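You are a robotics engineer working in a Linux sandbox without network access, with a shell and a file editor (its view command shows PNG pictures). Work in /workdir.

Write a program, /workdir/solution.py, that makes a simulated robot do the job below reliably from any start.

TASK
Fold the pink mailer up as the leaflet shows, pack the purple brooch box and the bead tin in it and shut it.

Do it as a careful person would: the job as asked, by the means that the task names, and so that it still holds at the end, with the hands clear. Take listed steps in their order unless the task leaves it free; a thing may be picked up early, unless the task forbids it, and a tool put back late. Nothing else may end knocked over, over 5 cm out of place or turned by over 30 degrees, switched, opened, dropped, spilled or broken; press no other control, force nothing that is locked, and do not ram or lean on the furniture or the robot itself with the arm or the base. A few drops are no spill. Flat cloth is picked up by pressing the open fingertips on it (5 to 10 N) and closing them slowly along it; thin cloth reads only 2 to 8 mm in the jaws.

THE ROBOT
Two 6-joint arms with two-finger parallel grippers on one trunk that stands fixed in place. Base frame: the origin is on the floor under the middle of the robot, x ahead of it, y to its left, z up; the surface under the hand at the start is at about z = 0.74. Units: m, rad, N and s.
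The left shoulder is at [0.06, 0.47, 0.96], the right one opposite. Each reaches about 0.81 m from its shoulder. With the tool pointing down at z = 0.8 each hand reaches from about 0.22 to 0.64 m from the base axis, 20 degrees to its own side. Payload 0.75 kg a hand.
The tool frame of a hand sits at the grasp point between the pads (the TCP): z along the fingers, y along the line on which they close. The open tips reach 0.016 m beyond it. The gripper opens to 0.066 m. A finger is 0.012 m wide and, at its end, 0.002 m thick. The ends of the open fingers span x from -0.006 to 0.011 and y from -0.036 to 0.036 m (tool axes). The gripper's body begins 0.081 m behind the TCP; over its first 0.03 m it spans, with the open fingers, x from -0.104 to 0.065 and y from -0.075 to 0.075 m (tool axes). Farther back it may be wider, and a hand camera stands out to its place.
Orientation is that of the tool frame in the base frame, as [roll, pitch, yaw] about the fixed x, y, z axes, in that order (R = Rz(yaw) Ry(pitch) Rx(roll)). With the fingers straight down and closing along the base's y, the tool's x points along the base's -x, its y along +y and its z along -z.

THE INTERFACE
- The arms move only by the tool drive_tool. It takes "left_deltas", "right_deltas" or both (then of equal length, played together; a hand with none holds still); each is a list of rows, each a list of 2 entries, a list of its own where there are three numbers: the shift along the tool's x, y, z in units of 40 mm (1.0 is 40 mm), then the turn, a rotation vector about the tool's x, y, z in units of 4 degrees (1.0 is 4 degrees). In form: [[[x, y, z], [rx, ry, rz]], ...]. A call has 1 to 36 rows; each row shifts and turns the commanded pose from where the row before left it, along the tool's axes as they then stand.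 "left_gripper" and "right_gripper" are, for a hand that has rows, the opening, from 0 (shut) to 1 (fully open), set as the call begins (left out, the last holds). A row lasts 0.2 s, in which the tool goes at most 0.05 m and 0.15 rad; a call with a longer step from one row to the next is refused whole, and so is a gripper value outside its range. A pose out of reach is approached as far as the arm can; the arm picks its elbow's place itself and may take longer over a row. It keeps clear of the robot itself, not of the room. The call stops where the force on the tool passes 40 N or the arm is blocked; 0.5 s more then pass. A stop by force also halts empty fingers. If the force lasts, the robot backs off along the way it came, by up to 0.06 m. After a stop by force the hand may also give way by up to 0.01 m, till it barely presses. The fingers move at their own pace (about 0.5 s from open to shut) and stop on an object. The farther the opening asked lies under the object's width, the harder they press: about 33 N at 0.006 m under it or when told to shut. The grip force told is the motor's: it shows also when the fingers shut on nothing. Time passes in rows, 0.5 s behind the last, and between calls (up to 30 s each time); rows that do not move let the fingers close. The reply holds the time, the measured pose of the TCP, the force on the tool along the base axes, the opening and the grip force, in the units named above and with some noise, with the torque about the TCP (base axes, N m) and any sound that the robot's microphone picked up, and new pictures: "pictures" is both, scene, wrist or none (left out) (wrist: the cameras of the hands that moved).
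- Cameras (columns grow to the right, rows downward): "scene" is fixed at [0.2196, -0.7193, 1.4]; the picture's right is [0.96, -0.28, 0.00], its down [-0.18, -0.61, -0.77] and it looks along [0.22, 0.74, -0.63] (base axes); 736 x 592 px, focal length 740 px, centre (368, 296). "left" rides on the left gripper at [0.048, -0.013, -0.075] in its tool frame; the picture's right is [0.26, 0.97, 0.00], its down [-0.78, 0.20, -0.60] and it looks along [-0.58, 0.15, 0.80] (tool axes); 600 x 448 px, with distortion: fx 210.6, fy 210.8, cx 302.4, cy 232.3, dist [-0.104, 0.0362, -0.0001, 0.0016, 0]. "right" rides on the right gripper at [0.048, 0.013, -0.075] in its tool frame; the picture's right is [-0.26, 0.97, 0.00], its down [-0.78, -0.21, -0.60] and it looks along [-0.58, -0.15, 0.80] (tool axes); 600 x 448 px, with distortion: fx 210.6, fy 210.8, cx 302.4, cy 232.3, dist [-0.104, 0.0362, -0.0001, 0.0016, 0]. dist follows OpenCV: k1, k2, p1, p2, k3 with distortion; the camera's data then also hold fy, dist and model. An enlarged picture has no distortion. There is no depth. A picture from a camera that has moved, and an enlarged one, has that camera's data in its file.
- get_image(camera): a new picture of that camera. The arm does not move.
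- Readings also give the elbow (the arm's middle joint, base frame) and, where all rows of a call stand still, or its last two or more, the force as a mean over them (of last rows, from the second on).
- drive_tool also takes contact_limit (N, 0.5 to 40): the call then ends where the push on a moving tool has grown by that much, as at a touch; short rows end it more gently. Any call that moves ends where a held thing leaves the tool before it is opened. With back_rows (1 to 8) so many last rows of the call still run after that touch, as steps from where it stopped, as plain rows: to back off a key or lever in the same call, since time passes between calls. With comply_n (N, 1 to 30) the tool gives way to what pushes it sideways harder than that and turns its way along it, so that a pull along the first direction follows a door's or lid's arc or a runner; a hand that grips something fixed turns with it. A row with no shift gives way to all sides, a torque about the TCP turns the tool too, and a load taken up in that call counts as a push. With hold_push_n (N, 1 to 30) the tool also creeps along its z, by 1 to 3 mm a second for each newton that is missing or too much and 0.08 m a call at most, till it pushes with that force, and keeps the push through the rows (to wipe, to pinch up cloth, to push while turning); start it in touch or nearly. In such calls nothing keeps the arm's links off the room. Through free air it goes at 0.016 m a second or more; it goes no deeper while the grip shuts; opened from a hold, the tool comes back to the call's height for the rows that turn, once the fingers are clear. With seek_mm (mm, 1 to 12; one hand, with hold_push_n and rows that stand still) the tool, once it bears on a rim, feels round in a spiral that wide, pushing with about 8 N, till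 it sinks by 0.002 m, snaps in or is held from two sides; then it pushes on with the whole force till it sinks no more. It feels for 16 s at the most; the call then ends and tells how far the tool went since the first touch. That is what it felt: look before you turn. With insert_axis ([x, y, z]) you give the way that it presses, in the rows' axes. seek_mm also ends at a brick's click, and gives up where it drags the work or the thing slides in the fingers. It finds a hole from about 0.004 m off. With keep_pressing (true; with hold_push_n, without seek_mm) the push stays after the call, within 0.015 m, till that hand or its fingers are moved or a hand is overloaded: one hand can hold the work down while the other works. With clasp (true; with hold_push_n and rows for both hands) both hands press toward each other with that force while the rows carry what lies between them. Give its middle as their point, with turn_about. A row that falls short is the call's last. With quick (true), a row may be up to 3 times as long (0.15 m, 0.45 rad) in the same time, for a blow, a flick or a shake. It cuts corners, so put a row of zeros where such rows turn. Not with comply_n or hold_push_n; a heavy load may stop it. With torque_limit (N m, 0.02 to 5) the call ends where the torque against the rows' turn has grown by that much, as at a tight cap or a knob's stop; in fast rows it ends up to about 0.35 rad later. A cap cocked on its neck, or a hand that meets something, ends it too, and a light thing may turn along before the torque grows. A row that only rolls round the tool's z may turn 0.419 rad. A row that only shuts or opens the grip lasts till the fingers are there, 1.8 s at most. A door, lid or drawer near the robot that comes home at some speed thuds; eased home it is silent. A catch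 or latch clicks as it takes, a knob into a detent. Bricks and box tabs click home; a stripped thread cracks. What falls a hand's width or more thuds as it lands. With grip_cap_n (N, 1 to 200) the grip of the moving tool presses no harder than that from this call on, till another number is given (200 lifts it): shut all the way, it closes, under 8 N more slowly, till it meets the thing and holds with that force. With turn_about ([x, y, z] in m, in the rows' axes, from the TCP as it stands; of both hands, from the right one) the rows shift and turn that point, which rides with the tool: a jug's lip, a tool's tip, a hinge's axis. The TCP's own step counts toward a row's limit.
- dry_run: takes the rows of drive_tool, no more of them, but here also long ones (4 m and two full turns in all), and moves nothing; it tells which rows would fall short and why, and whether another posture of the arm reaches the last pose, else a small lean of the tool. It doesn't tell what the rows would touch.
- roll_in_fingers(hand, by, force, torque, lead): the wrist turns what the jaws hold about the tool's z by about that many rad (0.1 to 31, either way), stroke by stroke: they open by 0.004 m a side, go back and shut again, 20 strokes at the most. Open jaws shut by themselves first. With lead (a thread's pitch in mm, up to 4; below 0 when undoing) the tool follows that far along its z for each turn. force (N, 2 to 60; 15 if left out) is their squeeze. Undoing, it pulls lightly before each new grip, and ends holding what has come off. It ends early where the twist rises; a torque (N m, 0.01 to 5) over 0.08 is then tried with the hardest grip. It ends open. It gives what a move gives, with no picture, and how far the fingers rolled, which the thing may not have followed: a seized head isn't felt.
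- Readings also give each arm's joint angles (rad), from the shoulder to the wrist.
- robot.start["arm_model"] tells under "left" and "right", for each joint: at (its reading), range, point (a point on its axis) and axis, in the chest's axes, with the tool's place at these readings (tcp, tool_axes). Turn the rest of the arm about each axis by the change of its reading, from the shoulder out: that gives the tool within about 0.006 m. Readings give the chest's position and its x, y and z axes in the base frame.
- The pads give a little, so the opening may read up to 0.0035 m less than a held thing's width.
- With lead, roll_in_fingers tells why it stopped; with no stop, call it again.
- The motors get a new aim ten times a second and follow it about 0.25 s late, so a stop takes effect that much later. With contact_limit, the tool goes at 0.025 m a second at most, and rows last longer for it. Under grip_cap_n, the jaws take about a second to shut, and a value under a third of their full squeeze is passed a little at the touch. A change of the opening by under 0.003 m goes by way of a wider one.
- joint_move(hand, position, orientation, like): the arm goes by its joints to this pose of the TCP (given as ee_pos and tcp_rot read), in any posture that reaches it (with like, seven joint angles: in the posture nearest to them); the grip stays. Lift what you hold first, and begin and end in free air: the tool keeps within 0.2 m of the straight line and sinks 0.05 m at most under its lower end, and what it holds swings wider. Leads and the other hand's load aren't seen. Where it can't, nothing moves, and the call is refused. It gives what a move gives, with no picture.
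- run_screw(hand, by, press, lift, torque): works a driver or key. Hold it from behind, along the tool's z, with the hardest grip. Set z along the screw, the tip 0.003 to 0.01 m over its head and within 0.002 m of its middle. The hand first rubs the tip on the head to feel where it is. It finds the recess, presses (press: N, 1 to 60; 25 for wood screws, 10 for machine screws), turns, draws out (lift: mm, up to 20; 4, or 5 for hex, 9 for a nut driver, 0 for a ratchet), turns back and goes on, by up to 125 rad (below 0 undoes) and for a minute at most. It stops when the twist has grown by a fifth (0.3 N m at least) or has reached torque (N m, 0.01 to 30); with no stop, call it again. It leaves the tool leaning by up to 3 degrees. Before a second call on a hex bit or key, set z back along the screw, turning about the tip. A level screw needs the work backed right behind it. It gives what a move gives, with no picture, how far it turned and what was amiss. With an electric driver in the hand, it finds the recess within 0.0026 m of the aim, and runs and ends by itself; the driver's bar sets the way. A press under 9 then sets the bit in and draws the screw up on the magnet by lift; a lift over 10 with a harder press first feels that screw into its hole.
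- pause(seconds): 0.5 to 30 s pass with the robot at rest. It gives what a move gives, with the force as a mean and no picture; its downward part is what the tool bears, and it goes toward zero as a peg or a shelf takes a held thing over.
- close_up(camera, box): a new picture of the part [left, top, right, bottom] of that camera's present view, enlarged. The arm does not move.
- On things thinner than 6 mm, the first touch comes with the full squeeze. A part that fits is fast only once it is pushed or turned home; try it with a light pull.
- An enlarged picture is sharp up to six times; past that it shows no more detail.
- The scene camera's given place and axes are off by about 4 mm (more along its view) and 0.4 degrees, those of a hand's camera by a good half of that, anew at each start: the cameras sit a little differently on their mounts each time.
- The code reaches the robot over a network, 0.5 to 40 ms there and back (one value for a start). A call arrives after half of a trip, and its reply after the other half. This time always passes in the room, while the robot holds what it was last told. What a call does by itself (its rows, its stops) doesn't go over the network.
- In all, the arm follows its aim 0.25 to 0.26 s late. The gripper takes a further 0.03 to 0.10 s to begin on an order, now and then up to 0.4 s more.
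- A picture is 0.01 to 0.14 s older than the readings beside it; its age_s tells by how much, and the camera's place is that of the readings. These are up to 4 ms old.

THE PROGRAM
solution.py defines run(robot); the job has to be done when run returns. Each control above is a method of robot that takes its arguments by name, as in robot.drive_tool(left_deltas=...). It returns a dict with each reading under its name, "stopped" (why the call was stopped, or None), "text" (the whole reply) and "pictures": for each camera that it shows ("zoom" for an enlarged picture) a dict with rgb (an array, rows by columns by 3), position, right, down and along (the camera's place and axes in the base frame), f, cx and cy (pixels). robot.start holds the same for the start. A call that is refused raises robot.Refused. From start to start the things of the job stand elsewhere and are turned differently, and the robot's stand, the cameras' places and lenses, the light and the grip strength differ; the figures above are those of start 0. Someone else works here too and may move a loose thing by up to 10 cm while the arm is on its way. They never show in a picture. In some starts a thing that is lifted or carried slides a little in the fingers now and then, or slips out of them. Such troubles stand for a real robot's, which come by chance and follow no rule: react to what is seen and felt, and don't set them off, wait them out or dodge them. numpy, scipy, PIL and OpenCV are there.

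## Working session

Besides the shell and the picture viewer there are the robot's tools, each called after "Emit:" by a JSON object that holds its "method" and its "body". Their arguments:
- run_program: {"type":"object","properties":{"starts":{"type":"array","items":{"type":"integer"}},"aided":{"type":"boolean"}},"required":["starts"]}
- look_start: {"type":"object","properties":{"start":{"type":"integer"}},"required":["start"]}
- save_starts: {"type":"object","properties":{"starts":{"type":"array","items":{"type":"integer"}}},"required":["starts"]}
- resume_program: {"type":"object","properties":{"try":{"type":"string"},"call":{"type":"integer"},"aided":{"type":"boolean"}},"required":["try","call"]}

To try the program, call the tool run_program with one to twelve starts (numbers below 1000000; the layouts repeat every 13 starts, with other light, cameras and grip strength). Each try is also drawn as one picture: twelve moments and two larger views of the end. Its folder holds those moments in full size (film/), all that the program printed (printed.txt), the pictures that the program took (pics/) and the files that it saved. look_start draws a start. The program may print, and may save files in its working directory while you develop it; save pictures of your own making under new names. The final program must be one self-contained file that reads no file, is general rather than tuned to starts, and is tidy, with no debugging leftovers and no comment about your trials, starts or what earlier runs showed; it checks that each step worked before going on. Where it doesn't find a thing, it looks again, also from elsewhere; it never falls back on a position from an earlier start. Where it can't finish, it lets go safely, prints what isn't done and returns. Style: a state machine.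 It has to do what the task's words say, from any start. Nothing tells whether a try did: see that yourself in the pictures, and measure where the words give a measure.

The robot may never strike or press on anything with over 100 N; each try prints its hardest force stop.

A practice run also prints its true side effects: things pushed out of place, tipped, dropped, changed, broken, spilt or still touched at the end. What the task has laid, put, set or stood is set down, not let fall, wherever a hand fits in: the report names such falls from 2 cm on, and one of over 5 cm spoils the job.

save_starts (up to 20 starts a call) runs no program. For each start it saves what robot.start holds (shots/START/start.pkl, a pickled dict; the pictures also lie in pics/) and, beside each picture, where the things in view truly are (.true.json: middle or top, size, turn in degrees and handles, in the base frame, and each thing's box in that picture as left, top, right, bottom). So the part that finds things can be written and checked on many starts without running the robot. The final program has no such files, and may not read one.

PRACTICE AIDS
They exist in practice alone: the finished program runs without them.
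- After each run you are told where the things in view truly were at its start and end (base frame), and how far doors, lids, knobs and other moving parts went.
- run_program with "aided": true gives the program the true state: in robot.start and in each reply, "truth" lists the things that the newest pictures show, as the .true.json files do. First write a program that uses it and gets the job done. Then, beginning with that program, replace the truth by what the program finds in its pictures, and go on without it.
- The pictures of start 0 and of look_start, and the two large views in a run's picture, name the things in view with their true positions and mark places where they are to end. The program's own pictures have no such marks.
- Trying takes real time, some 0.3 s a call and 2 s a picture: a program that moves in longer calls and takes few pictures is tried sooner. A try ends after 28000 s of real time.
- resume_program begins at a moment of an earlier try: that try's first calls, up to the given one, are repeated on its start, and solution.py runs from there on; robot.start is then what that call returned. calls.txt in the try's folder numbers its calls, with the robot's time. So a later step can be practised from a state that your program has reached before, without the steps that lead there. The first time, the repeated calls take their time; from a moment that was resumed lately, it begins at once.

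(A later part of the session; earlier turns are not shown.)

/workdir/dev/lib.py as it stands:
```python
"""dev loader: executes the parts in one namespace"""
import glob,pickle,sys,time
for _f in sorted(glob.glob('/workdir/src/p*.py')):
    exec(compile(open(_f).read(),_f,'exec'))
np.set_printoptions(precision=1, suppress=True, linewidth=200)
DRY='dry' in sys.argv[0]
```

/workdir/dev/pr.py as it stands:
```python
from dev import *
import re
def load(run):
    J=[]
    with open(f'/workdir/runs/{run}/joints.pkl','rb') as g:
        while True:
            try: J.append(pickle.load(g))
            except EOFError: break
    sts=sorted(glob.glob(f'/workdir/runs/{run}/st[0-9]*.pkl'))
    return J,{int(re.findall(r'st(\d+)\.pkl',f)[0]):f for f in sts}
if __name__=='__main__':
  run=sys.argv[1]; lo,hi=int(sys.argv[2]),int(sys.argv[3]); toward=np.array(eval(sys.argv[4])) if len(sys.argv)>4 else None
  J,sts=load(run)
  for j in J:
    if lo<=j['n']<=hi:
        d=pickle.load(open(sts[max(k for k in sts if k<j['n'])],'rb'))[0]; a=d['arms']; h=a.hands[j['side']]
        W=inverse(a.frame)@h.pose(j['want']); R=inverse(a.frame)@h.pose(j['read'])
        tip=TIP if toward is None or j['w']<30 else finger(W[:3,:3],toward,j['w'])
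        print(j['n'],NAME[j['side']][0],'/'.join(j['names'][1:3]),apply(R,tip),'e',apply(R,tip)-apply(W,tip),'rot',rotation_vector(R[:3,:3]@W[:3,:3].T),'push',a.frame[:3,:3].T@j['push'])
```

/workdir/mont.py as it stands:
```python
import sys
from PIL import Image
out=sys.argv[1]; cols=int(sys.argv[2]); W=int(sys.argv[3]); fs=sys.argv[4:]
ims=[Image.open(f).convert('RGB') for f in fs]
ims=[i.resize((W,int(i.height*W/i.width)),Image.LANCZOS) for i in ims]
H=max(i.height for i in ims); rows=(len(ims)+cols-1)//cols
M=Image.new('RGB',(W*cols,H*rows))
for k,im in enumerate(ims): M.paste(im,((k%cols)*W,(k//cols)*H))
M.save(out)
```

```bash
cd /workdir; ls runs | tail -20; for s in 1 8; do echo == $s; grep -v "STOPPED.*left the tool" runs/063_start$s/out.txt | cut -c1-260; done
```

```text
057_start4
058_start0
058_start4
058_start6
058_start9
059_start0
059_start11
059_start4
060_start0
060_start7
061_start0
061_start10
061_start4
061_start7
062_start0
063_start1
063_start2
063_start3
063_start5
063_start8
== 1
[0 0s] SURVEY @13:53
 [33 52s] survey minshare 0.87 D[-2.3 -0.5 -0.4] [0.6 0.1 -0.3 -1.5 -0.3 -1.2][-6.6 0.8 -1.4] [-0.1 -0.1 -0 0.7 1.3 0.6][1.4 -2 -1 ]
 [40 63s] look [313 83 -72] q96 err[-0.1 0.1 0 ]
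[40 63s] CLEAR bead tin @15:42
 [42 69s] hover bead tin 0.93 [324 -308 62] err[2.9 0.6 0.4]
 [56 88s] look [313 84 -72] q97 err[0 0.1 0 ]
[56 88s] SLIDE 305 @16:22
 [65 111s] slid dM[1 8 -0] |l [-183 50 3] e[0.5 3.4 -0.2] w0 |r [209 -11 3] e[3.7 -2.8 0.3] w0
 [75 122s] look [313 -0 -90] q97 err[0.5 -0.9 -0.8]
[75 122s] BACK_WALL @17:12
 [84 141s] pried dM[0 -2 -1] llw=36 |l [-95 200 33] e[-0.7 1.6 -3.7] w66 |r [64 201 5] e[3.9 2.7 -0.5] w0
 [96 159s] gripped dM[3 1 -3] llw=34 |l [-105 203 18] e[-3.5 5.4 5.9] w2 |r [61 201 29] e[0.9 3.1 -1.3] w0
 [106 173s] free dM[9 -3 -3] bw=97 llw=7 |l [-108 39 137] e[-3.6 5.3 3.4] w2 |r [-10 -37 12] e[0.2 -0.5 0.1] w0
 [110 178s] over dM[18 -5 -4] bw=139 lbe=-4 llw=-9 rbe=-4 |l [-102 -38 95] e[1.5 -4.2 -0.5] w4 |r [210 -51 104] e[0.4 0.5 1.7] w0
 [114 184s] top dM[18 -5 -4] bw=144 lbe=-15 llw=-10 rbe=-15 |l [-103 -46 85] e[1.3 -1.1 4.2] w3 |r [33 25 25] e[2.5 8.9 3.9] w0
 [123 192s] top dM[21 -11 -6] bw=151 l=-9 lbe=-39 llw=-12 rbe=-39 |l [-101 -51 82] e[2.9 -6.2 0.8] w3 |r [35 15 21] e[4.9 -0.5 -0.1] w0
 [138 215s] look [441 -22 -76] q96 err[0.7 -0.9 0.1] bw=82 lbe=-17 rbe=-18
[138 215s] SLIDE 418 @19:59
 [147 236s] slid dM[5 7 1] |l [-196 2 3] e[1.2 -0.4 0.1] w0 |r [193 -12 3] e[1.3 -4.1 -0.5] w0
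 [157 247s] look [425 -3 -89] q96 err[1.1 -0.2 -0.2]
[157 247s] FRONT_WALL @20:49
 [166 267s] pried dM[2 3 -2] fw=31 riw=0 rwt=-0 |l [37 -82 31] e[1 -13.1 -15.6] w66 |r [87 14 5] e[1 -0.3 -0.2] w0
 [173 275s] under dM[2 3 -2] fw=12 riw=0 rwt=-0 |l [39 -88 21] e[3.1 -4.8 -2.8] w66 |r [87 14 5] e[1 0.1 -0 ] w0
 [176 278s] 60 dM[2 4 -2] fw=49 riw=0 rwt=-0 |l [39 -69 55] e[2.9 -11.3 -8.2] w66 |r [87 14 5] e[0.7 0.1 0 ] w0
 [179 280s] 110 dM[2 4 -2] fw=110 riw=0 rwt=-0 |l [41 -18 67] e[4.6 -2.1 5.3] w66 |r [87 14 5] e[0.9 -0 0 ] w0
 [182 282s] top dM[2 4 -3] fw=146 lfe=-23 rfe=-23 riw=0 rwt=-0 |l [39 4 46] e[2.6 -4.2 5.6] w66 |r [87 14 5] e[1.3 0.4 -0.5] w0
 [191 291s] top dM[2 4 -3] fw=152 lfe=-49 rfe=-49 riw=0 rwt=-0 |l [37 7 40] e[1 -1.3 -0 ] w65 |r [87 14 5] e[1 0.2 -0.4] w0
 [204 307s] look [431 -4 -92] q97 err[1.2 -0.5 -0.8] fw=89 lfe=-23 rfe=-24
[204 307s] EARS -1 @22:29
 [211 329s] top dM[1 -0 -1] lbe=144 |l [-63 31 13] e[1.2 -2.7 -1.9] w0 |r [23 -22 4] e[2.5 -1.9 -0.4] w0
 [219 348s] top dM[6 5 -5] fw=80 lbe=84 lfe=144 rwt=-0 |l [-66 -28 14] e[-1.8 3 -1.1] w0 |r [26 -18 3] e[5.6 2.2 -0.6] w0
 [232 368s] look [434 -11 -95] q97 err[0.9 -0.9 -1 ] fw=79 lbe=84 lfe=81
[232 368s] EARS 1 @23:55
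 [239 390s] top dM[2 0 -0] rbe=142 riw=0 rwt=-0 |l [-20 -22 4] e[-0.4 -1.8 -0.1] w0 |r [64 32 15] e[0.2 -1.5 -0.1] w0
 [247 408s] top dM[2 0 -0] fw=85 rbe=82 rfe=140 riw=0 rwt=-0 |l [-21 -22 4] e[-0.5 -1.9 -0.2] w0 |r [67 -31 15] e[3 2.6 -0.2] w0
 [260 428s] look [431 -8 -95] q95 err[1.2 -0.3 -0 ] fw=85 rbe=82 rfe=79
[260 428s] SIDE_WALL -1 @24:55
 [269 447s] pried dM[1 -0 -1] liw=51 low=7 lwt=13 |l [-150 -11 53] e[16.4 -6.7 -2.2] w66 |r [27 -19 3] e[2.9 -1.5 -0.4] w0
 [279 467s] raised dM[1 -0 -1] liw=33 lwt=3 |l [-180 -5 150] e[2.3 -0.9 -0.3] w66 |r [27 -20 3] e[3.1 -1.6 -0.4] w0
 [303 497s] seated 67.5 dM[1 1 -0] liw=88 low=47 lwt=31 |l [-94 -12 67] e[-2.1 -0.5 0.4] w0 |r [26 -19 3] e[1.7 -1 -0.4] w0
 [317 513s] look [433 -7 -95] q95 err[0.9 -0.4 0 ] lfe=89(81!) low=46 lwt=41(29!) liw=62(77!)
[317 513s] SIDE_WALL -1 @26:39
[331] STOPPED stopped in row 5 (left hand): the force on the tool passed its limit at 40 N (the readings
!! Trying to roll the side walls over the ears: stopped in row 5 (left hand): the force on the tool passed its limit at 40 N (the readings are from after the stop); the commanded pose is now the measured
 [346 560s] look [431 -4 -95] q93 err[0.8 -0.3 0 ] fw=89 bw=89 low=51 lwt=34 liw=66(77!)
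[346 560s] SIDE_WALL -1 @27:35
[363] STOPPED stopped in row 2 (right hand): the force on the tool passed its limit at 40 N (the reading
!! Trying to roll the side walls over the ears: stopped in row 2 (right hand): the force on the tool passed its limit at 40 N (the readings are from after the stop); the commanded pose is now the measure
 [378 611s] look [428 19 -99] q95 err[1.5 -0.1 -0.8] lfe=110(86!) lwt=51(44!) liw=65(74!) rfe=70
[378 611s] SIDE_WALL -1 @28:37
halted
== 8
[0 0s] SURVEY @13:55
 [33 52s] survey minshare 0.81 D[-5.2 3.1 0.6] [0.7 -0.1 0.6 -4.3 2.3 -1.9][4.9 -1.4 -3 ] [1.3 0.1 -0.2 -2.6 -1.1 -3.7][-6.5 3.5 -1 ]
 [40 63s] look [343 132 -93] q96 err[-0.1 -0.1 -0 ]
[40 63s] CLEAR brooch box @15:36
 [42 69s] hover brooch box 0.86 [305 418 88] err[0.1 1.3 0.4]
 [56 89s] look [343 132 -93] q96 err[-0.1 -0.1 -0 ]
[56 89s] CLEAR bead tin @16:14
 [58 96s] hover bead tin 0.90 [398 -294 -12] err[-2.1 -0.6 0.4]
 [72 118s] look [343 132 -93] q96 err[-0.2 -0 -0 ]
[72 118s] SLIDE 305 @16:51
 [81 141s] slid dM[-21 10 1] |l [-180 -10 1] e[-0.8 -4 -1.3] w0 |r [211 -6 0] e[-0.2 -2.6 -2.7] w0
 [91 152s] look [315 21 -90] q96 err[0.2 -0 0.2]
[91 152s] BACK_WALL @17:49
 [100 171s] pried dM[-1 1 0] llw=5 |l [-66 175 29] e[28.3 -22.6 -5.1] w65 |r [62 201 5] e[1.5 2.6 -0.3] w0
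 [112 190s] gripped dM[0 -0 0] llw=5 |l [-101 197 12] e[-0.3 -0.9 -0.4] w0 |r [60 200 30] e[0.1 2.4 -0.4] w0
!! Trying to raise the back wall: the wing is not between the jaws.
 [128 210s] look [315 22 -90] q96 err[0.9 0.3 0.8] llw=4
[128 210s] BACK_WALL @19:15
 [137 230s] pried dM[-0 1 -0] llw=45 |l [-96 197 30] e[-1.3 -0.6 -4.2] w66 |r [61 200 5] e[1.4 1.5 -0.3] w0
 [149 248s] gripped dM[2 3 -2] llw=35 |l [-106 202 17] e[-4.6 4 4.7] w2 |r [61 199 27] e[1.4 0.8 -3.2] w0
 [159 262s] free dM[12 -5 -1] bw=100 |l [-108 35 128] e[-3.8 2.1 -5.6] w2 |r [-10 -39 7] e[-0.2 -2.9 -4.6] w0
 [163 268s] over dM[17 -16 -4] bw=137 llw=-8 rbe=-2 |l [-104 -36 94] e[-0.4 -1.9 -0.9] w3 |r [210 -52 100] e[0.2 -0.7 -1.5] w0
 [167 273s] top dM[17 -17 -4] bw=141 lbe=-8 llw=-9 rbe=-8 |l [-105 -45 86] e[-0.8 -0.3 5.2] w3 |r [33 23 21] e[3.3 7.7 -0.6] w0
 [176 281s] top dM[19 -23 -6] bw=144 l=-4 lbe=-18 llw=-9 rbe=-18 |l [-104 -49 84] e[-0.2 -4 2.7] w3 |r [34 13 21] e[3.6 -2.9 -0.8] w0
 [191 304s] look [427 -14 -84] q97 err[-0.4 0.2 0.8] bw=79 lbe=-7 rbe=-7
[191 304s] FRONT_WALL @21:51
 [200 324s] pried dM[-1 4 -1] fw=38 |l [31 -72 36] e[-5 -2.5 -9.9] w66 |r [85 14 6] e[-0.8 -0.2 0.1] w0
 [207 332s] under dM[-1 4 -1] fw=16 |l [35 -84 22] e[-0.8 -1 -1.4] w66 |r [85 14 6] e[-1.2 -0 -0 ] w0
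 [210 335s] 60 dM[-1 4 -1] fw=48 |l [34 -66 58] e[-1.5 -7.6 -5.7] w66 |r [85 14 6] e[-1.1 -0 0 ] w0
 [213 338s] 110 dM[-1 4 -1] fw=111 |l [35 -11 65] e[-1.5 5 4.1] w66 |r [85 14 6] e[-1 -0.2 0.2] w0
 [216 340s] top dM[-1 4 -1] fw=144 lfe=-18 rfe=-18 |l [34 7 46] e[-2.4 -0.5 5.3] w66 |r [85 14 5] e[-0.8 0.2 -0.2] w0
 [225 348s] top dM[-1 4 -1] fw=148 lfe=-33 rfe=-33 |l [33 10 42] e[-3 1.7 1.3] w64 |r [85 14 6] e[-1 0.1 -0.1] w0
 [238 364s] look [432 -13 -86] q97 err[-0.3 -0.3 0.7] fw=87 lfe=-15 rfe=-15
[238 364s] EARS -1 @23:23
 [245 386s] top dM[-0 -0 1] bw=84 lbe=140 |l [-68 34 14] e[-4.1 0.4 -0.6] w0 |r [21 -21 4] e[0.9 -1.3 -0.1] w0
 [253 405s] top dM[9 11 -7] fw=72 lbe=81 lfe=154 |l [-69 -28 14] e[-4.9 4.2 -1 ] w0 |r [28 -14 4] e[7.8 6.3 -0.3] w0
 [266 425s] look [440 -24 -94] q95 err[0.4 -0.3 0.2] fw=71 lbe=82 lfe=90
[266 425s] EARS 1 @24:27
 [273 446s] top dM[0 1 0] bw=84 rbe=140 |l [-22 -22 2] e[-1.6 -1.7 -0.9] w0 |r [67 33 13] e[2.8 -0.8 -1.8] w0
 [281 464s] top dM[0 1 0] fw=83 rbe=81 rfe=143 |l [-22 -22 2] e[-1.9 -1.9 -0.9] w0 |r [66 -35 14] e[1.7 1.6 -1.1] w0
 [294 484s] look [437 -20 -94] q96 err[0.1 0.3 0.2] fw=83 rbe=81 rfe=84
[294 484s] SIDE_WALL -1 @25:24
 [303 503s] pried dM[1 0 0] liw=29 low=8 lwt=27 |l [-158 -8 52] e[8.8 -4.5 -0.4] w66 |r [24 -17 4] e[0.4 1 -0.6] w0
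 [313 523s] raised dM[1 0 0] liw=13 lwt=12 |r [25 -17 4] e[0.6 0.7 -0.5] w0
 [335 550s] seated 65.4 dM[2 0 0] bw=84 liw=80 low=48 lwt=38 |l [-95 -12 64] e[-3.2 -0.4 -0.1] w0 |r [25 -17 4] e[0.9 0.5 -0.7] w0
 [349 565s] look [437 -22 -94] q100 err[0.1 0.2 0.4] low=47 lwt=40(33!) liw=59(66!)
[349 565s] SIDE_WALL -1 @27:10
 [372 603s] seated 60.4 dM[-3 -2 0] fw=88 lfe=78 liw=66 low=24 lwt=33 |l [-100 -17 46] e[-7.9 -5.1 -13.1] w0 |r [24 -20 4] e[0.4 -1.7 -0.3] w0
 [384 618s] look [435 -19 -94] q98 err[-0.1 -0 0.2] lfe=89(78!) low=37 lwt=37(32!) liw=59(64!) rfe=77(83!)
[384 618s] SIDE_WALL -1 @28:13
 [407 655s] seated 61.7 dM[-0 -1 0] fw=90 lfe=83 liw=66 low=25 lwt=33 rfe=83 |l [-100 -14 53] e[-8.1 -1.7 -7.7] w0 |r [26 -19 4] e[1.6 -1 -0.3] w0
 [419 669s] look [435 -19 -94] q97 err[0.2 -0.3 0.3] lfe=90(81!) rfe=75(83!)
[419 669s] SIDE_WALL -1 @29:11
halted
```

```bash
cd /workdir; cat dev/dev.py; ls runs/063_start1 | tr '\n' ' '; ls runs/063_start1/pics | tail; cd dev; python pr.py 063_start1 260 303 "(-1,0,0)" | grep " l "
```

```text
from lib import *
import os,traceback,copy
def short(n): return ''.join(w[0] for w in n.split()[2:])
KEY={'bw':'back','fw':'front','l':'lid','tf':'tuck'}
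for s,c in((-1,'l'),(1,'r')):
    for k,n in(('lw','wing'),('be','back ear'),('fe','front ear'),('ow','outer'),('wt','top'),('iw','inner')): KEY[c+k]=(n,s)
RK={v:k for k,v in KEY.items()}
def out(o):
    with open('out.txt','a') as g: g.write(o.replace('. ',' ').replace('.]',']').replace('   ',' ').replace('  ',' ').replace('[ ','[')+'\n')
import builtins
_print=builtins.print
def _both(*a,**k): _print(*a,**k); out('!! '+' '.join(map(str,a))[:200])
class Count:
    def __init__(s,robot,n): s.r=robot; s.n=n; s.start=robot.start; s.Refused=getattr(robot,'Refused',Exception); s.T={}; s.clock=robot.start.get('clock',0); s.shots=[]; s.keep=False
    def __getattr__(s,k):
        def f(**kw):
            s.n+=1; r=getattr(s.r,k)(**kw)
            if 'clock' in r:
                s.clock=r['clock']; s.keep=s.keep and sys._getframe(2).f_code.co_name=='play' and 'views_from' in [sys._getframe(i).f_code.co_name for i in range(3,7)]
                if not s.keep: s.T={}; s.shots=[]
                with open('log.txt','a') as g: g.write(f"{s.n} {r['clock']:.0f}s "+' | '.join(f"{h[0]} p{(np.array(r[h+'_ee_pos'])*1000-(0,0,740)).round().astype(int)} F{np.array(r[h+'_contact_force']).round().astype(int)} q{np.degrees(np.array(r[h+'_joint angles'])[JOINTS]).round().astype(int)} w{r[h+'_width']*1000:.1f}" for h in('left','right')).replace('  ',' ').replace('  ',' ')+'\n')
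            if r.get('pictures'):
                s.keep='views_from' in [sys._getframe(i).f_code.co_name for i in range(1,4)]
                s.T.update({t['name']:t for t in r.get('truth',[])})
                for c,p in r['pictures'].items(): s.shots.append((kw.get('camera',c),{**p,'rgb':cv2.imencode('.webp',p['rgb'],[cv2.IMWRITE_WEBP_QUALITY,101])[1]}))
            if r.get('stopped'): out(f'[{s.n}] STOPPED '+r['stopped'][:90])
            for l in r['text'].split('\n'):
                if k in('drive_tool','pause') and not any(w in l for w in('stopped in','clock','_ee_pos','tcp_rot','force','torque:','width','joint','elbow','chest','truth','stops so far')) and l.strip(): out(f'   [{s.n}]>> '+l[:160])
            return r
        return f
_play=Arms.play
def play(s,tracks,**kw):
    _play(s,tracks,**kw); f=sys._getframe(1); names=[]
    while f and len(names)<4: names.append(f.f_code.co_name); f=f.f_back
    with open('joints.pkl','ab') as g:
        for side in tracks:
            h=s.hands[side]; pickle.dump(dict(n=s.robot.n,side=side,names=names,want=h.joints,aim=h.invert(h.aim,h.joints),read=h.joints_read(s.reading),drift=h.drift,push=h.push,track=np.array(tracks[side]),stay=kw.get('stay',0),w=s.width(side)),g)
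Arms.play=play
def true_angles(T,frame):
    A={short(n):t['now'] for n,t in T.items() if 'now' in t}
    v=frame[:3,1]; ax={short(k):np.array(t['axis']) for k,t in T.items() if 'axis' in t}
    def via(keys,sg):
        for k in keys:
            if k in ax:
                a=ax[k]*(-1 if k[0]=='r' else 1)*sg
                return np.degrees(np.arctan2(a[2],a@v*sg))
    for k,keys,sg in(('bw',('lbe','rbe'),1),('fw',('lfe','rfe'),-1)):
        if k not in A and via(keys,sg) is not None: A[k]=via(keys,sg)
    if 'l' not in A and 'bw' in A and via(('llw','rlw'),1) is not None: A['l']=wrap(via(('llw','rlw'),1)-A['bw'])
    return A
def tpose(t): return on_table(t['centre'][0]*1000,t['centre'][1]*1000,t['yaw'])
class Dev(Machine):
    cams=('scene','left'); D=np.eye(4); stop=None; notes=True
    def head(s,tag): return f'[{s.arms.robot.n} {s.arms.robot.clock:.0f}s] {tag}'
    def note(s,tag,what=None):
        rb=s.arms.robot; o=s.head(tag); n0=rb.n
        if what is None and s.notes:
            ims=[]
            for c in ('scene','right' if s.arms.hands[LEFT].push[2]<-12 else 'left'):
                im=rb.get_image(camera=c)['pictures'][c]['rgb'][...,::-1].copy(); cv2.putText(im,f'{rb.n} {tag}',(5,22),0,0.7,(0,255,255),2); ims.append(cv2.resize(im,(600,448)))
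            cv2.imwrite(f's{n0:03d}.jpg',np.hstack(ims))
            m=rb.T.get('pink mailer')
            if m: o+=f" dM{np.round(coordinates(inverse(s.arms.frame)@s.D@tpose(m)))}"+(f" tilt{m['tilt']}" if m.get('tilt') else '')
            o+=''.join(f' {k}={v:.0f}' for k,v in sorted(true_angles(rb.T,s.arms.frame).items()) if abs(v-s.base.get(KEY[k],0))>3)
        if what is None:
            for side in SIDES:
                p=s.tip(side); w=apply(s.arms.wanted(side),TIP)
                if p[2]<150 or np.linalg.norm(p-w)>3: o+=f' |{NAME[side][0]} {p.round(0)} e{(p-w).round(1)} w{s.arms.width(side):.0f}'
        elif tag.startswith('survey'):
            m=rb.T.get('pink mailer')
            if m: s.D=s.arms.frame@inverse(tpose(m)); o=s.head('survey')+f" minshare {min(eval(tag[7:]))} D{np.subtract(coordinates(s.arms.frame),coordinates(tpose(m)))}"
            o+=' '.join(f' {np.degrees(h.offsets)}{h.shift}' for h in s.arms.hands.values())
        elif tag.startswith('hover'):
            t=rb.T.get('purple brooch box' if 'brooch' in tag else 'bead tin'); o+=f' {np.round(coordinates(what))}'
            if t: x,y,a=np.subtract(coordinates(inverse(s.D)@what),coordinates(tpose(t))); o+=f' err{np.array([x,y,wrap(a+90,180)])}'
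            pickle.dump(dict(shots=rb.shots,T=rb.T,cams=(s.scene,*s.cameras.values()),D=s.D),open(f'hover{rb.n:03d}.pkl','wb'))
        out('  '+o)
    def fitted(s,frame,angles,shares):
        rb=s.arms.robot; A=true_angles(rb.T,frame); m=rb.T.get('pink mailer')
        pickle.dump(dict(shots=rb.shots,T=rb.T,A=A,cams=(s.scene,*s.cameras.values()),D=s.D,frame=s.arms.frame,angles=s.angles,fit=(frame,angles)),open(f'look{rb.n:03d}.pkl','wb'))
        o=s.head('look')+f' {np.round(coordinates(frame))} q'+'/'.join(f'{100*q:.0f}' for q in shares)
        if m: o+=f" err{np.array(coordinates(inverse(frame)@s.D@tpose(m)))}"+(f" tilt{m['tilt']}" if m.get('tilt') else '')
        for n,v in angles.items():
            k=RK[n]; wrong=k in A and abs(A[k]-v)>5
            if wrong or abs(v-s.base.get(n,0))>4: o+=f' {k}={v:.0f}'+(f'({A[k]:.0f}!)' if wrong else '')
        s.base=dict(angles); out('  '+o)
    def entered(s,step):
        a=s.arms; rb=a.robot
        if step[0] is State.LOOK and s.left is not None:
            s.left-=1
        if step[0] is not State.LOOK:
            keep=a.reading,s.views; s.n=rb.n; a.robot=a.reading=None; w=s.whole_scene=copy.copy(s.whole_scene); w.votes=w.shade=w.rosiness=None; s.views=[]
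            pickle.dump(({k:v for k,v in s.__dict__.items() if k not in('stop','left')},step),open(f'st{s.n:03d}.pkl','wb')); a.robot=rb; a.reading,s.views=keep
            out(s.head(' '.join([step[0].name,*map(str,step[1:])]))+time.strftime(' @%M:%S'))
            if time.time()>END or s.tries[step]>=3 or s.stop and s.stop(step) or s.left is not None and s.left<=0: raise KeyboardInterrupt
def go(robot,path=None,stop=None,steps=None,cls=Dev,first=None,minutes=30):
    global END; END=time.time()+60*minutes
    builtins.print=_both
    if isinstance(path,list):
        cands=path; path=None
        for c in cands:
            run,n=c.split(':'); d=f'/workdir/runs/{run}'
            t=[float(l.split()[1]) for l in open(d+'/calls.txt') if l.split()[0]==n][0]
            if abs(t-robot.start['clock'])<0.15: path=f'{d}/st{int(n):03d}.pkl'
        assert path or robot.start['clock']==0
    if path:
        j=cls.__new__(cls); j.__dict__,step=pickle.load(open(path,'rb')); j.arms.robot=Count(robot,j.n); j.arms.reading=robot.start; step=first or step; j.arms.__dict__.setdefault('aligned',True)
    else: j=cls(Count(robot,0)); step=(State.SURVEY,); j.base={}
    j.stop=stop; j.left=steps
    try: j.run(step); out(j.head('DONE'))
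    except KeyboardInterrupt: out('halted')
    except Trouble as t: print('GIVE UP',t); j.release()
    except Exception: out(traceback.format_exc())
calls.txt film film.png hover042.pkl joints.pkl log.txt look040.pkl look056.pkl look075.pkl look138.pkl look157.pkl look204.pkl look232.pkl look260.pkl look317.pkl look346.pkl look378.pkl out.txt pics printed.txt s065.jpg s084.jpg s096.jpg s106.jpg s110.jpg s114.jpg s123.jpg s147.jpg s166.jpg s173.jpg s176.jpg s179.jpg s182.jpg s191.jpg s211.jpg s219.jpg s239.jpg s247.jpg s269.jpg s279.jpg s303.jpg solution.py st000.pkl st040.pkl st056.pkl st075.pkl st138.pkl st157.pkl st204.pkl st232.pkl st260.pkl st317.pkl st346.pkl st378.pkl 406_left.json
406_left.png
407_right.json
407_right.png
409_left.json
409_left.png
410_right.json
410_right.png
411_zoom.json
411_zoom.png
265 l travel/pry [-232.9   -4.2   44.4] e [-0.7 -0.2 -0.6] rot [0.1 0.2 0.2] push [0. 0. 0.]
266 l land/pry [-233.    -5.4    7.4] e [-0.8 -1.4 -1.1] rot [-0.2  0.2  0.2] push [0. 0. 0.]
267 l land/pry [-233.2   -5.5   -0.3] e [-1.  -1.5 -0.8] rot [0.1 0.1 0.3] push [ 0.  0. -3.]
268 l work/pry [-226.    -4.4   -0.5] e [-0.7 -0.4  0.1] rot [ 0.3 -0.1  0.8] push [10.  0. -2.]
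269 l work/pry [-182.7   -9.9   48.8] e [16.4 -5.9 -2.6] rot [ 0.6 -0.7 -1.4] push [ 7.1  0.  -3.7]
273 l work/pry [-217.1   -3.9   56.2] e [-0.2  0.1 -1.3] rot [-0.2  0.   0.2] push [0. 0. 0.]
274 l travel/scoop [-237.    -5.8   49.6] e [ 1.2 -1.8 -2.4] rot [-0.1  0.2  0. ] push [0. 0. 0.]
275 l scoop/raise_flap [-228.1   -5.8    7.5] e [ 2.1 -1.8  0.5] rot [-0.4 -0.   0.1] push [0. 0. 0.]
276 l scoop/raise_flap [-205.7   -6.     6.2] e [ 1.5 -2.  -0.8] rot [-0.2 -0.1  0.4] push [0. 0. 0.]
277 l work/raise_flap [-76.6  -6.1  92.1] e [ 3.  -2.1  1.6] rot [-0.1 -0.3 -0.1] push [1. 0. 0.]
279 l work/raise_flap [-202.5   -5.   125. ] e [ 2.3 -1.  -0.3] rot [ 0.  -0.1  0.3] push [0. 0. 0.]
282 l travel/roll_flap [-229.3  -34.3   48.4] e [ 2.7 -1.3  0.2] rot [ 0.   0.2 -0. ] push [0. 0. 0.]
283 l work/roll_flap [-101.8  -35.1   48.2] e [ 1.8 -2.1 -0.3] rot [-0.2 -0.4  0.4] push [1. 0. 0.]
284 l work/roll_flap [-101.7  -32.4   39.7] e [-1.7  0.6 -1. ] rot [-0.2 -0.2  0.8] push [ 1.  0. -2.]
285 l work/roll_flap [-101.   -31.6   40.4] e [-0.9  1.4 -0.2] rot [-0.4 -0.4  1.1] push [ 1.  0. -2.]
286 l work/roll_flap [-100.   -30.6   43.4] e [-0.2  2.4  0.7] rot [ 0.4 -0.2  0.7] push [ 1.  0. -2.]
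287 l work/roll_flap [-99.6 -29.8  46.6] e [-0.6  3.2  1.5] rot [ 0.2 -0.6  1. ] push [ 1.  0. -2.]
288 l work/roll_flap [-88.1 -30.2  53.3] e [-0.1  2.8  2.3] rot [ 0.4 -0.2  0.5] push [ 1.  0. -2.]
290 l work/roll_flap [-89.5 -34.5  46.8] e [-1.1 -1.5 -0.3] rot [0.1 0.1 0.4] push [ 1.  0. -5.]
292 l work/roll_flap [-88.7 -36.1  38.4] e [ 0.4 -3.1 -2.5] rot [-0.3  0.1  0.1] push [ 1.  0. -5.]
294 l work/pinch [-90.1 -36.2  22.9] e [-0.9 -3.2 -3.1] rot [-0.3  0.4  0.4] push [ 0.  0. -4.]
295 l work/pinch [-95.1 -36.1  22. ] e [-0.4 -3.1 -4. ] rot [-0.2  0.5 -0.8] push [0. 0. 0.]
296 l work/pinch [-96.9 -36.4  21.2] e [-2.2 -3.4 -4.8] rot [-0.6  0.3  0.4] push [ 0.  0. -8.]
297 l work/pinch [-89.9 -35.6  24.6] e [ 4.8 -2.6 -1.4] rot [ 0.  -0.5 -0.1] push [0. 0. 0.]
298 l rise/roll_flap [-95.3 -32.8  81.9] e [-0.6  0.2 -3.1] rot [-0.2 -0.   0.4] push [0. 0. 0.]
299 l seat_flap/fold_side [-93.6 -12.5  82.5] e [-1.6 -0.5 -2.5] rot [-0.5  0.3  0.5] push [0. 0. 0.]
300 l land/seat_flap [-92.4 -12.   72.4] e [-0.4 -0.  -0.6] rot [-0.3 -0.2  0.4] push [0. 0. 0.]
301 l land/seat_flap [-91.7 -12.6  67.5] e [ 0.3 -0.6  2.5] rot [ 0.1 -0.4  0.3] push [ 0.  0. -3.]
302 l seat_flap/fold_side [-93.7 -12.5  67.2] e [-1.7 -0.5  0.7] rot [-0.1  0.1  0.3] push [ 0.  0. -8.]
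303 l seat_flap/fold_side [-94.1 -12.5  66.9] e [-2.1 -0.5  0.4] rot [-0.2  0.   0.3] push [  0.   0. -14.]
```

```bash
cd /workdir; cat dev/a7.py | head -80; ls -t dev/*.py | head -40 | tr '\n' ' '; grep -l "roll" dev/*.py
```

```text
import sys,pickle
sys.path.insert(0,'/workdir/dev')
from arm import *
g=pickle.load(open('/workdir/runs/007_start11/a.pkl','rb')); log=pickle.load(open('/workdir/runs/007_start11/log.pkl','rb'))
for h,ks in(('right',range(1,6)),('left',range(5,14))):
    c=g.arms[h].chain
    for k in ks:
        q,d,cmd,T,F,Tq=log[k][1][h]; qr=c.ik(T,q)[0]; qc=c.ik(cmd,q)[0]; J=c.fk(qr,True)[1]
        print(h,log[k][0],'e',np.degrees(qc-qr).round(2),'tau',(J.T@np.r_[F,Tq]).round(1),'q',np.degrees(qr).round(0))
dev/dev.py dev/dry.py dev/refit.py dev/lk.py dev/vp.py dev/ed.py dev/pr.py dev/d9.py dev/reach.py dev/d8.py dev/d7.py dev/d6.py dev/d2.py dev/d5.py dev/d4.py dev/d3.py dev/d1.py dev/c10.py dev/dev_old.py dev/b11.py dev/b10.py dev/b9.py dev/b8.py dev/b7.py dev/b6.py dev/b5.py dev/b4.py dev/b3.py dev/b2.py dev/b1.py dev/c9.py dev/c8.py dev/c7.py dev/c6.py dev/view.py dev/fake.py dev/lib.py dev/c5.py dev/c4.py dev/c3.py dev/c2.py
dev/view.py
```

```bash
cd /workdir; python mont.py v/o.jpg 1 1200 runs/063_start1/s269.jpg runs/063_start1/s279.jpg runs/063_start1/s303.jpg; ls runs | head -70 | tr '\n' ' '
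```

```text
002_start0 003_start11 004_start11 005_start11 006_start11 007_start11 008_start11 009_start11 010_start11 011_start11 012_start11 013_start11 014_start11 015_start11 016_start11 017_start11 018_start11 019_start11 020_start11 021_start11 022_start11 023_start11 024_start11 025_start11 026_start11 027_start11 028_start11 029_start11 030_start11 031_start11 032_start11 033_start11 034_start11 035_start11 036_start11 037_start11 038_start11 039_start11 040_start11 041_start11 042_start11 043_start11 044_start11 045_start11 046_start11 047_start11 048_start11 049_start11 050_start11 051_start11 052_start11 053_start11 054_start1 054_start12 054_start3 054_start8 055_start0 055_start1 055_start3 055_start8 056_start0 057_start0 057_start4 058_start0 058_start4 058_start6 058_start9 059_start0 059_start11 059_start4 
```

View /workdir/v/o.jpg

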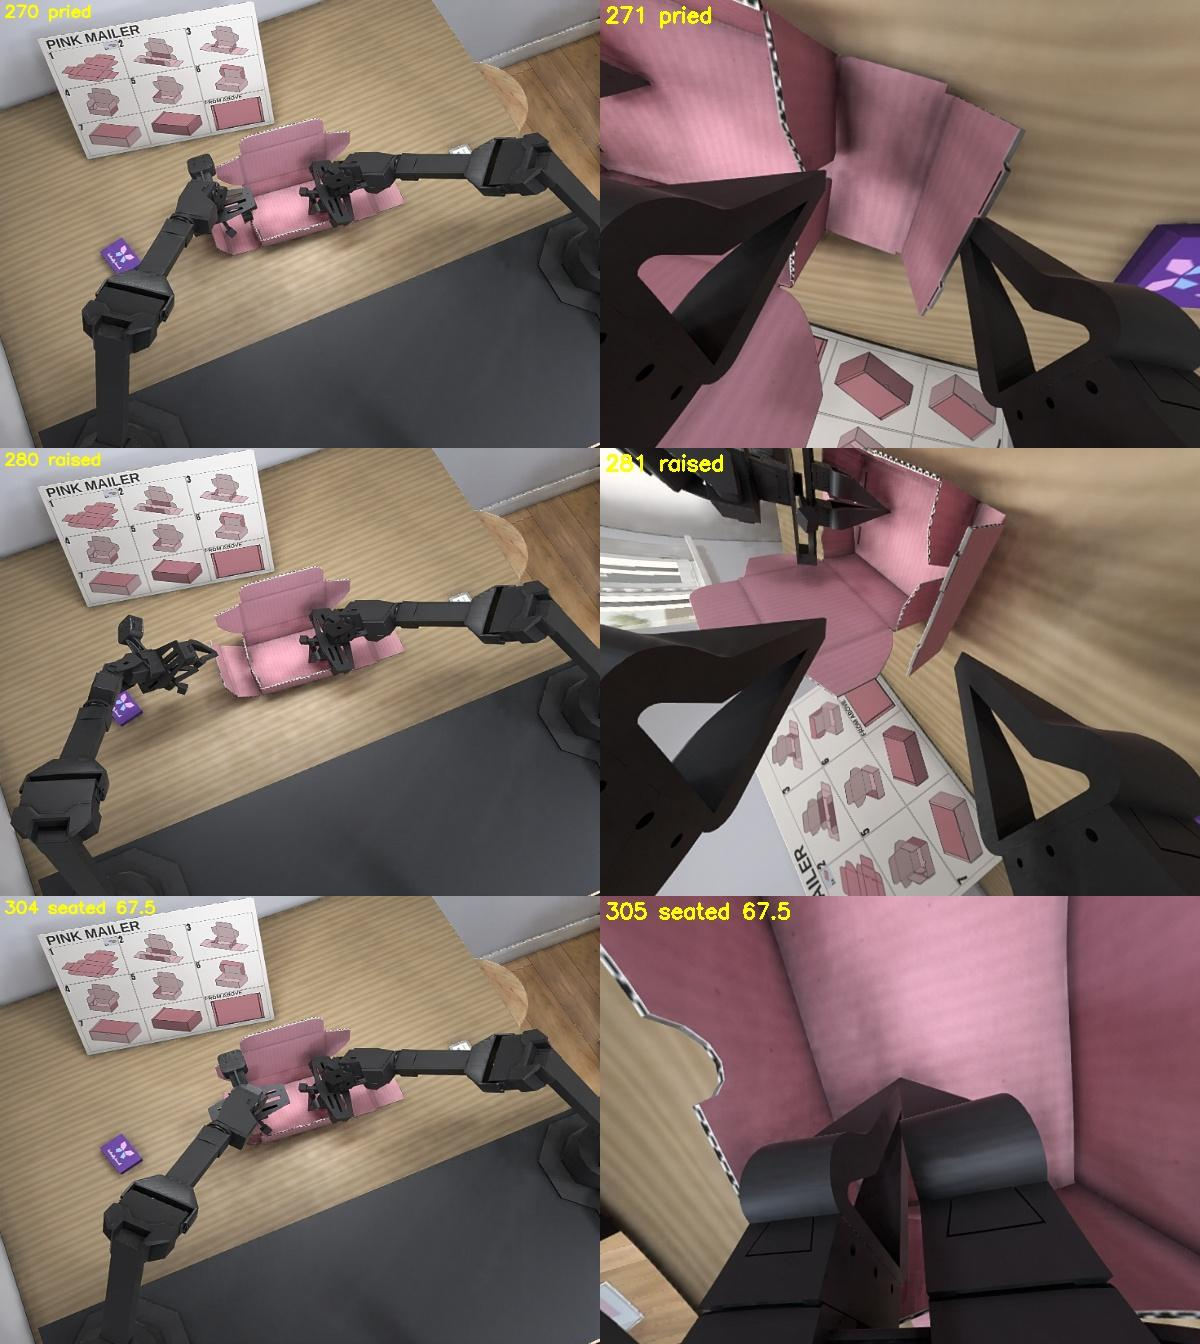

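```bash
cd /workdir; ls runs/063_start1/pics | grep -E "^(27|28|30)" | tr '\n' ' '; python - <<'E'
import cv2,numpy as np
ims=[]
for r,n in(('063_start1','270'),('063_start1','280'),('063_start8','304'),('063_start8','314')):
    import glob
    f=glob.glob(f'runs/{r}/pics/{n}_scene.png')[0]
    im=cv2.imread(f); ims.append(cv2.resize(im[170:370,200:450],None,fx=2.6,fy=2.6,interpolation=cv2.INTER_CUBIC))
cv2.imwrite('v/o.jpg',np.vstack([np.hstack(ims[:2]),np.hstack(ims[2:])]))
E
sed -n '/^26[5-9] \|^27[0-9] /p' runs/063_start1/log.txt | cut -c1-120; grep -n "def raise_flap" -A22 dev/*.py | head -60
```

```text
276_scene.json 276_scene.png 277_right.json 277_right.png 283_left.json 283_left.png 284_right.json 284_right.png 286_left.json 286_left.png 287_right.json 287_right.png 288_zoom.json 288_zoom.png 300_left.json 300_left.png 309_scene.json 309_scene.png 265 441s l p[453 194 65] F[-9 6 3] q[32 35 88 8 54 25] w66.0 | r p[411 -38 18] F[ 5 6 18] q[ 47 46 81 20 37 127] w0.0
266 442s l p[452 194 28] F[ 1 -1 5] q[32 40 89 8 50 25] w66.0 | r p[411 -38 18] F[ 5 5 19] q[ 47 46 81 20 37 127] w0.0
267 443s l p[452 194 20] F[-3 3 12] q[32 40 89 8 48 25] w66.0 | r p[411 -38 18] F[ 2 2 17] q[ 47 46 81 20 37 127] w0.0
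268 445s l p[453 187 20] F[-13 21 12] q[33 41 88 8 48 26] w66.1 | r p[411 -38 18] F[-2 -8 14] q[ 47 46 81 20 37 127] w0.
269 447s l p[442 145 70] F[ 1 3 -4] q[38 38 83 8 56 29] w66.0 | r p[411 -38 18] F[-3 -8 14] q[ 47 46 81 20 37 127] w0.0
272 450s l p[442 144 70] F[ 0 2 -4] q[38 38 83 8 56 30] w66.0 | r p[411 -37 18] F[-2 -6 13] q[ 47 46 81 20 37 127] w0.0
273 450s l p[452 178 77] F[ 9 -6 -6] q[34 36 85 8 57 27] w66.0 | r p[411 -38 18] F[ 2 1 18] q[ 47 46 81 20 37 126] w0.0
274 453s l p[455 220 88] F[10 -2 -7] q[ 15 29 113 79 44 -46] w66.0 | r p[411 -38 18] F[ 2 3 18] q[ 47 46 81 20 37 126] w
275 454s l p[455 211 46] F[-6 3 5] q[ 17 36 112 86 43 -53] w66.0 | r p[411 -38 18] F[ 2 4 17] q[ 47 46 81 20 38 126] w0.
276 456s l p[452 189 45] F[-7 3 6] q[ 20 36 111 89 41 -53] w66.0 | r p[411 -38 18] F[ 3 3 18] q[ 47 46 81 20 38 126] w0.
277 461s l p[440 61 130] F[-6 6 5] q[ 36 31 98 74 34 -20] w65.7 | r p[411 -38 18] F[ 5 3 18] q[ 47 46 81 21 37 126] w0.0
278 465s l p[440 60 130] F[-5 4 5] q[ 36 31 98 74 34 -20] w66.1 | r p[411 -38 18] F[ 4 3 18] q[ 47 46 81 21 37 126] w0.0
279 467s l p[452 185 164] F[10 -5 -5] q[ 20 20 110 70 45 -27] w66.2 | r p[411 -38 18] F[ 4 5 19] q[ 47 46 81 20 37 126] Traceback (most recent call last):
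  File "<stdin>", line 5, in <module>
IndexError: list index out of range
```

View /workdir/v/o.jpg

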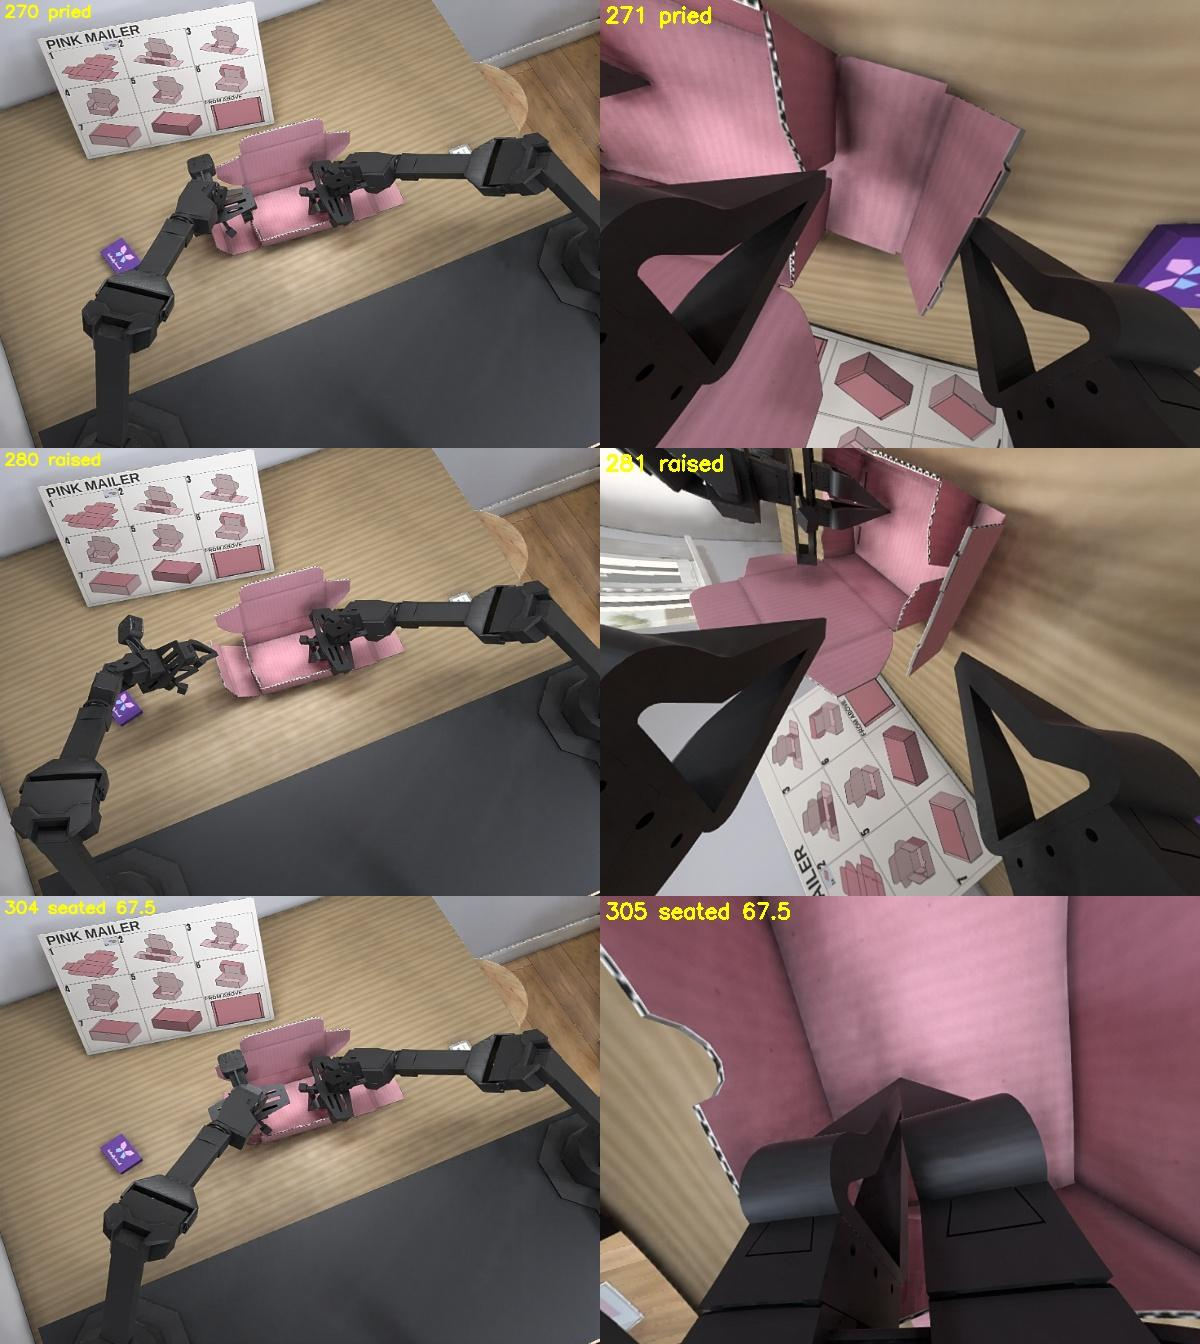

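```bash
cd /workdir; python - <<'E'
import cv2,numpy as np
ims=[]
for r,n in(('063_start1','269'),('063_start1','279'),('063_start8','303'),('063_start8','313')):
    im=cv2.imread(f'runs/{r}/s{n}.jpg'); ims.append(np.hstack([cv2.resize(im[140:290,160:360],(600,448),interpolation=cv2.INTER_CUBIC),im[:,600:]]))
cv2.imwrite('v/o.jpg',np.vstack(ims[1:]))
E
grep -ln "def raise_flap\|inner wall\|liw" dev/*.py src_0300/* src_0440/*; grep -n "raise_flap" -A18 src_0300/p6_steps.py | head -40
```

```text
dev/b5.py
src_0300/p6_steps.py
src_0440/p6_steps.py
141:    def raise_flap(self, side):
142-        """Brings a side flap up and over with one finger, so that it stays standing."""
143-        arms, way = self.arms, side * U
144-        root, length = np.array([side * HALF_WIDTH, -4, 0]), INNER_TIP - HALF_WIDTH
145-        axes = tool(leaning(side, 48) - 0.2 * V, -V)
146-        tip = finger(axes, way)
147-        self.pry(side, root + 64.4 * way, way, length - 64.4, -V, 55)
148-        self.scoop(side, root, way, length - 4, axes)
149-        shapes = (5, 20), (16, 22), (30, 28), (45, 42), (58, 60), (68, 78)
150-        path = [at(self.on_flap(side, *shape, "inner", 46, -4), axes, tip) for shape in shapes]
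151-        self.work(side, path, -way, step=10)
152-        arms.wait(4)
153-        self.work(side, [place(12 * Z) @ path[-1], place(125 * way + 35 * Z) @ path[-1]], NO_PUSH)
154-
155-    def roll_flap(self, side):
156-        """Pinches the flap over the ears till its tabs are home."""
157-        arms, way = self.arms, side * U
158-        axes = tool(leaning(side, 56) - 0.2 * V, -V)
159-        tip = finger(axes, Z)
--
194:        self.raise_flap(side)
195-        self.roll_flap(side)
196-        self.seat_flap(side)
197-        self.let_go(-side, (-side * 10, 0, 85))
198-
199-    def carry_to(self, side, goal):
200-        """Moves the mailer by a finished side wall."""
201-        arms = self.arms
202-        pose = at((side * 95, -22, 44), tool(Z - 0.3 * V, -V))
203-        self.travel({side: place(50 * Z - 15 * V) @ pose}, grip={side: 40})
204-        arms.move({side: pose})
205-        arms.move({side: pose}, grip={side: 0}, stay=3)
206-        arms.move({side: inverse(arms.frame) @ goal @ pose}, step=8, swing=3, stay=1)
207-        arms.frame = goal
208-        arms.move({side: pose}, grip={side: 40}, stay=2)
209-        self.shift(side, 50 * Z - 15 * V)
210-
211-    def on_panel(self, name, changes, spot, back, camera):
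212-        """A pose with the fingers in a panel's plane; spot and directions are those of the flat blank."""
```

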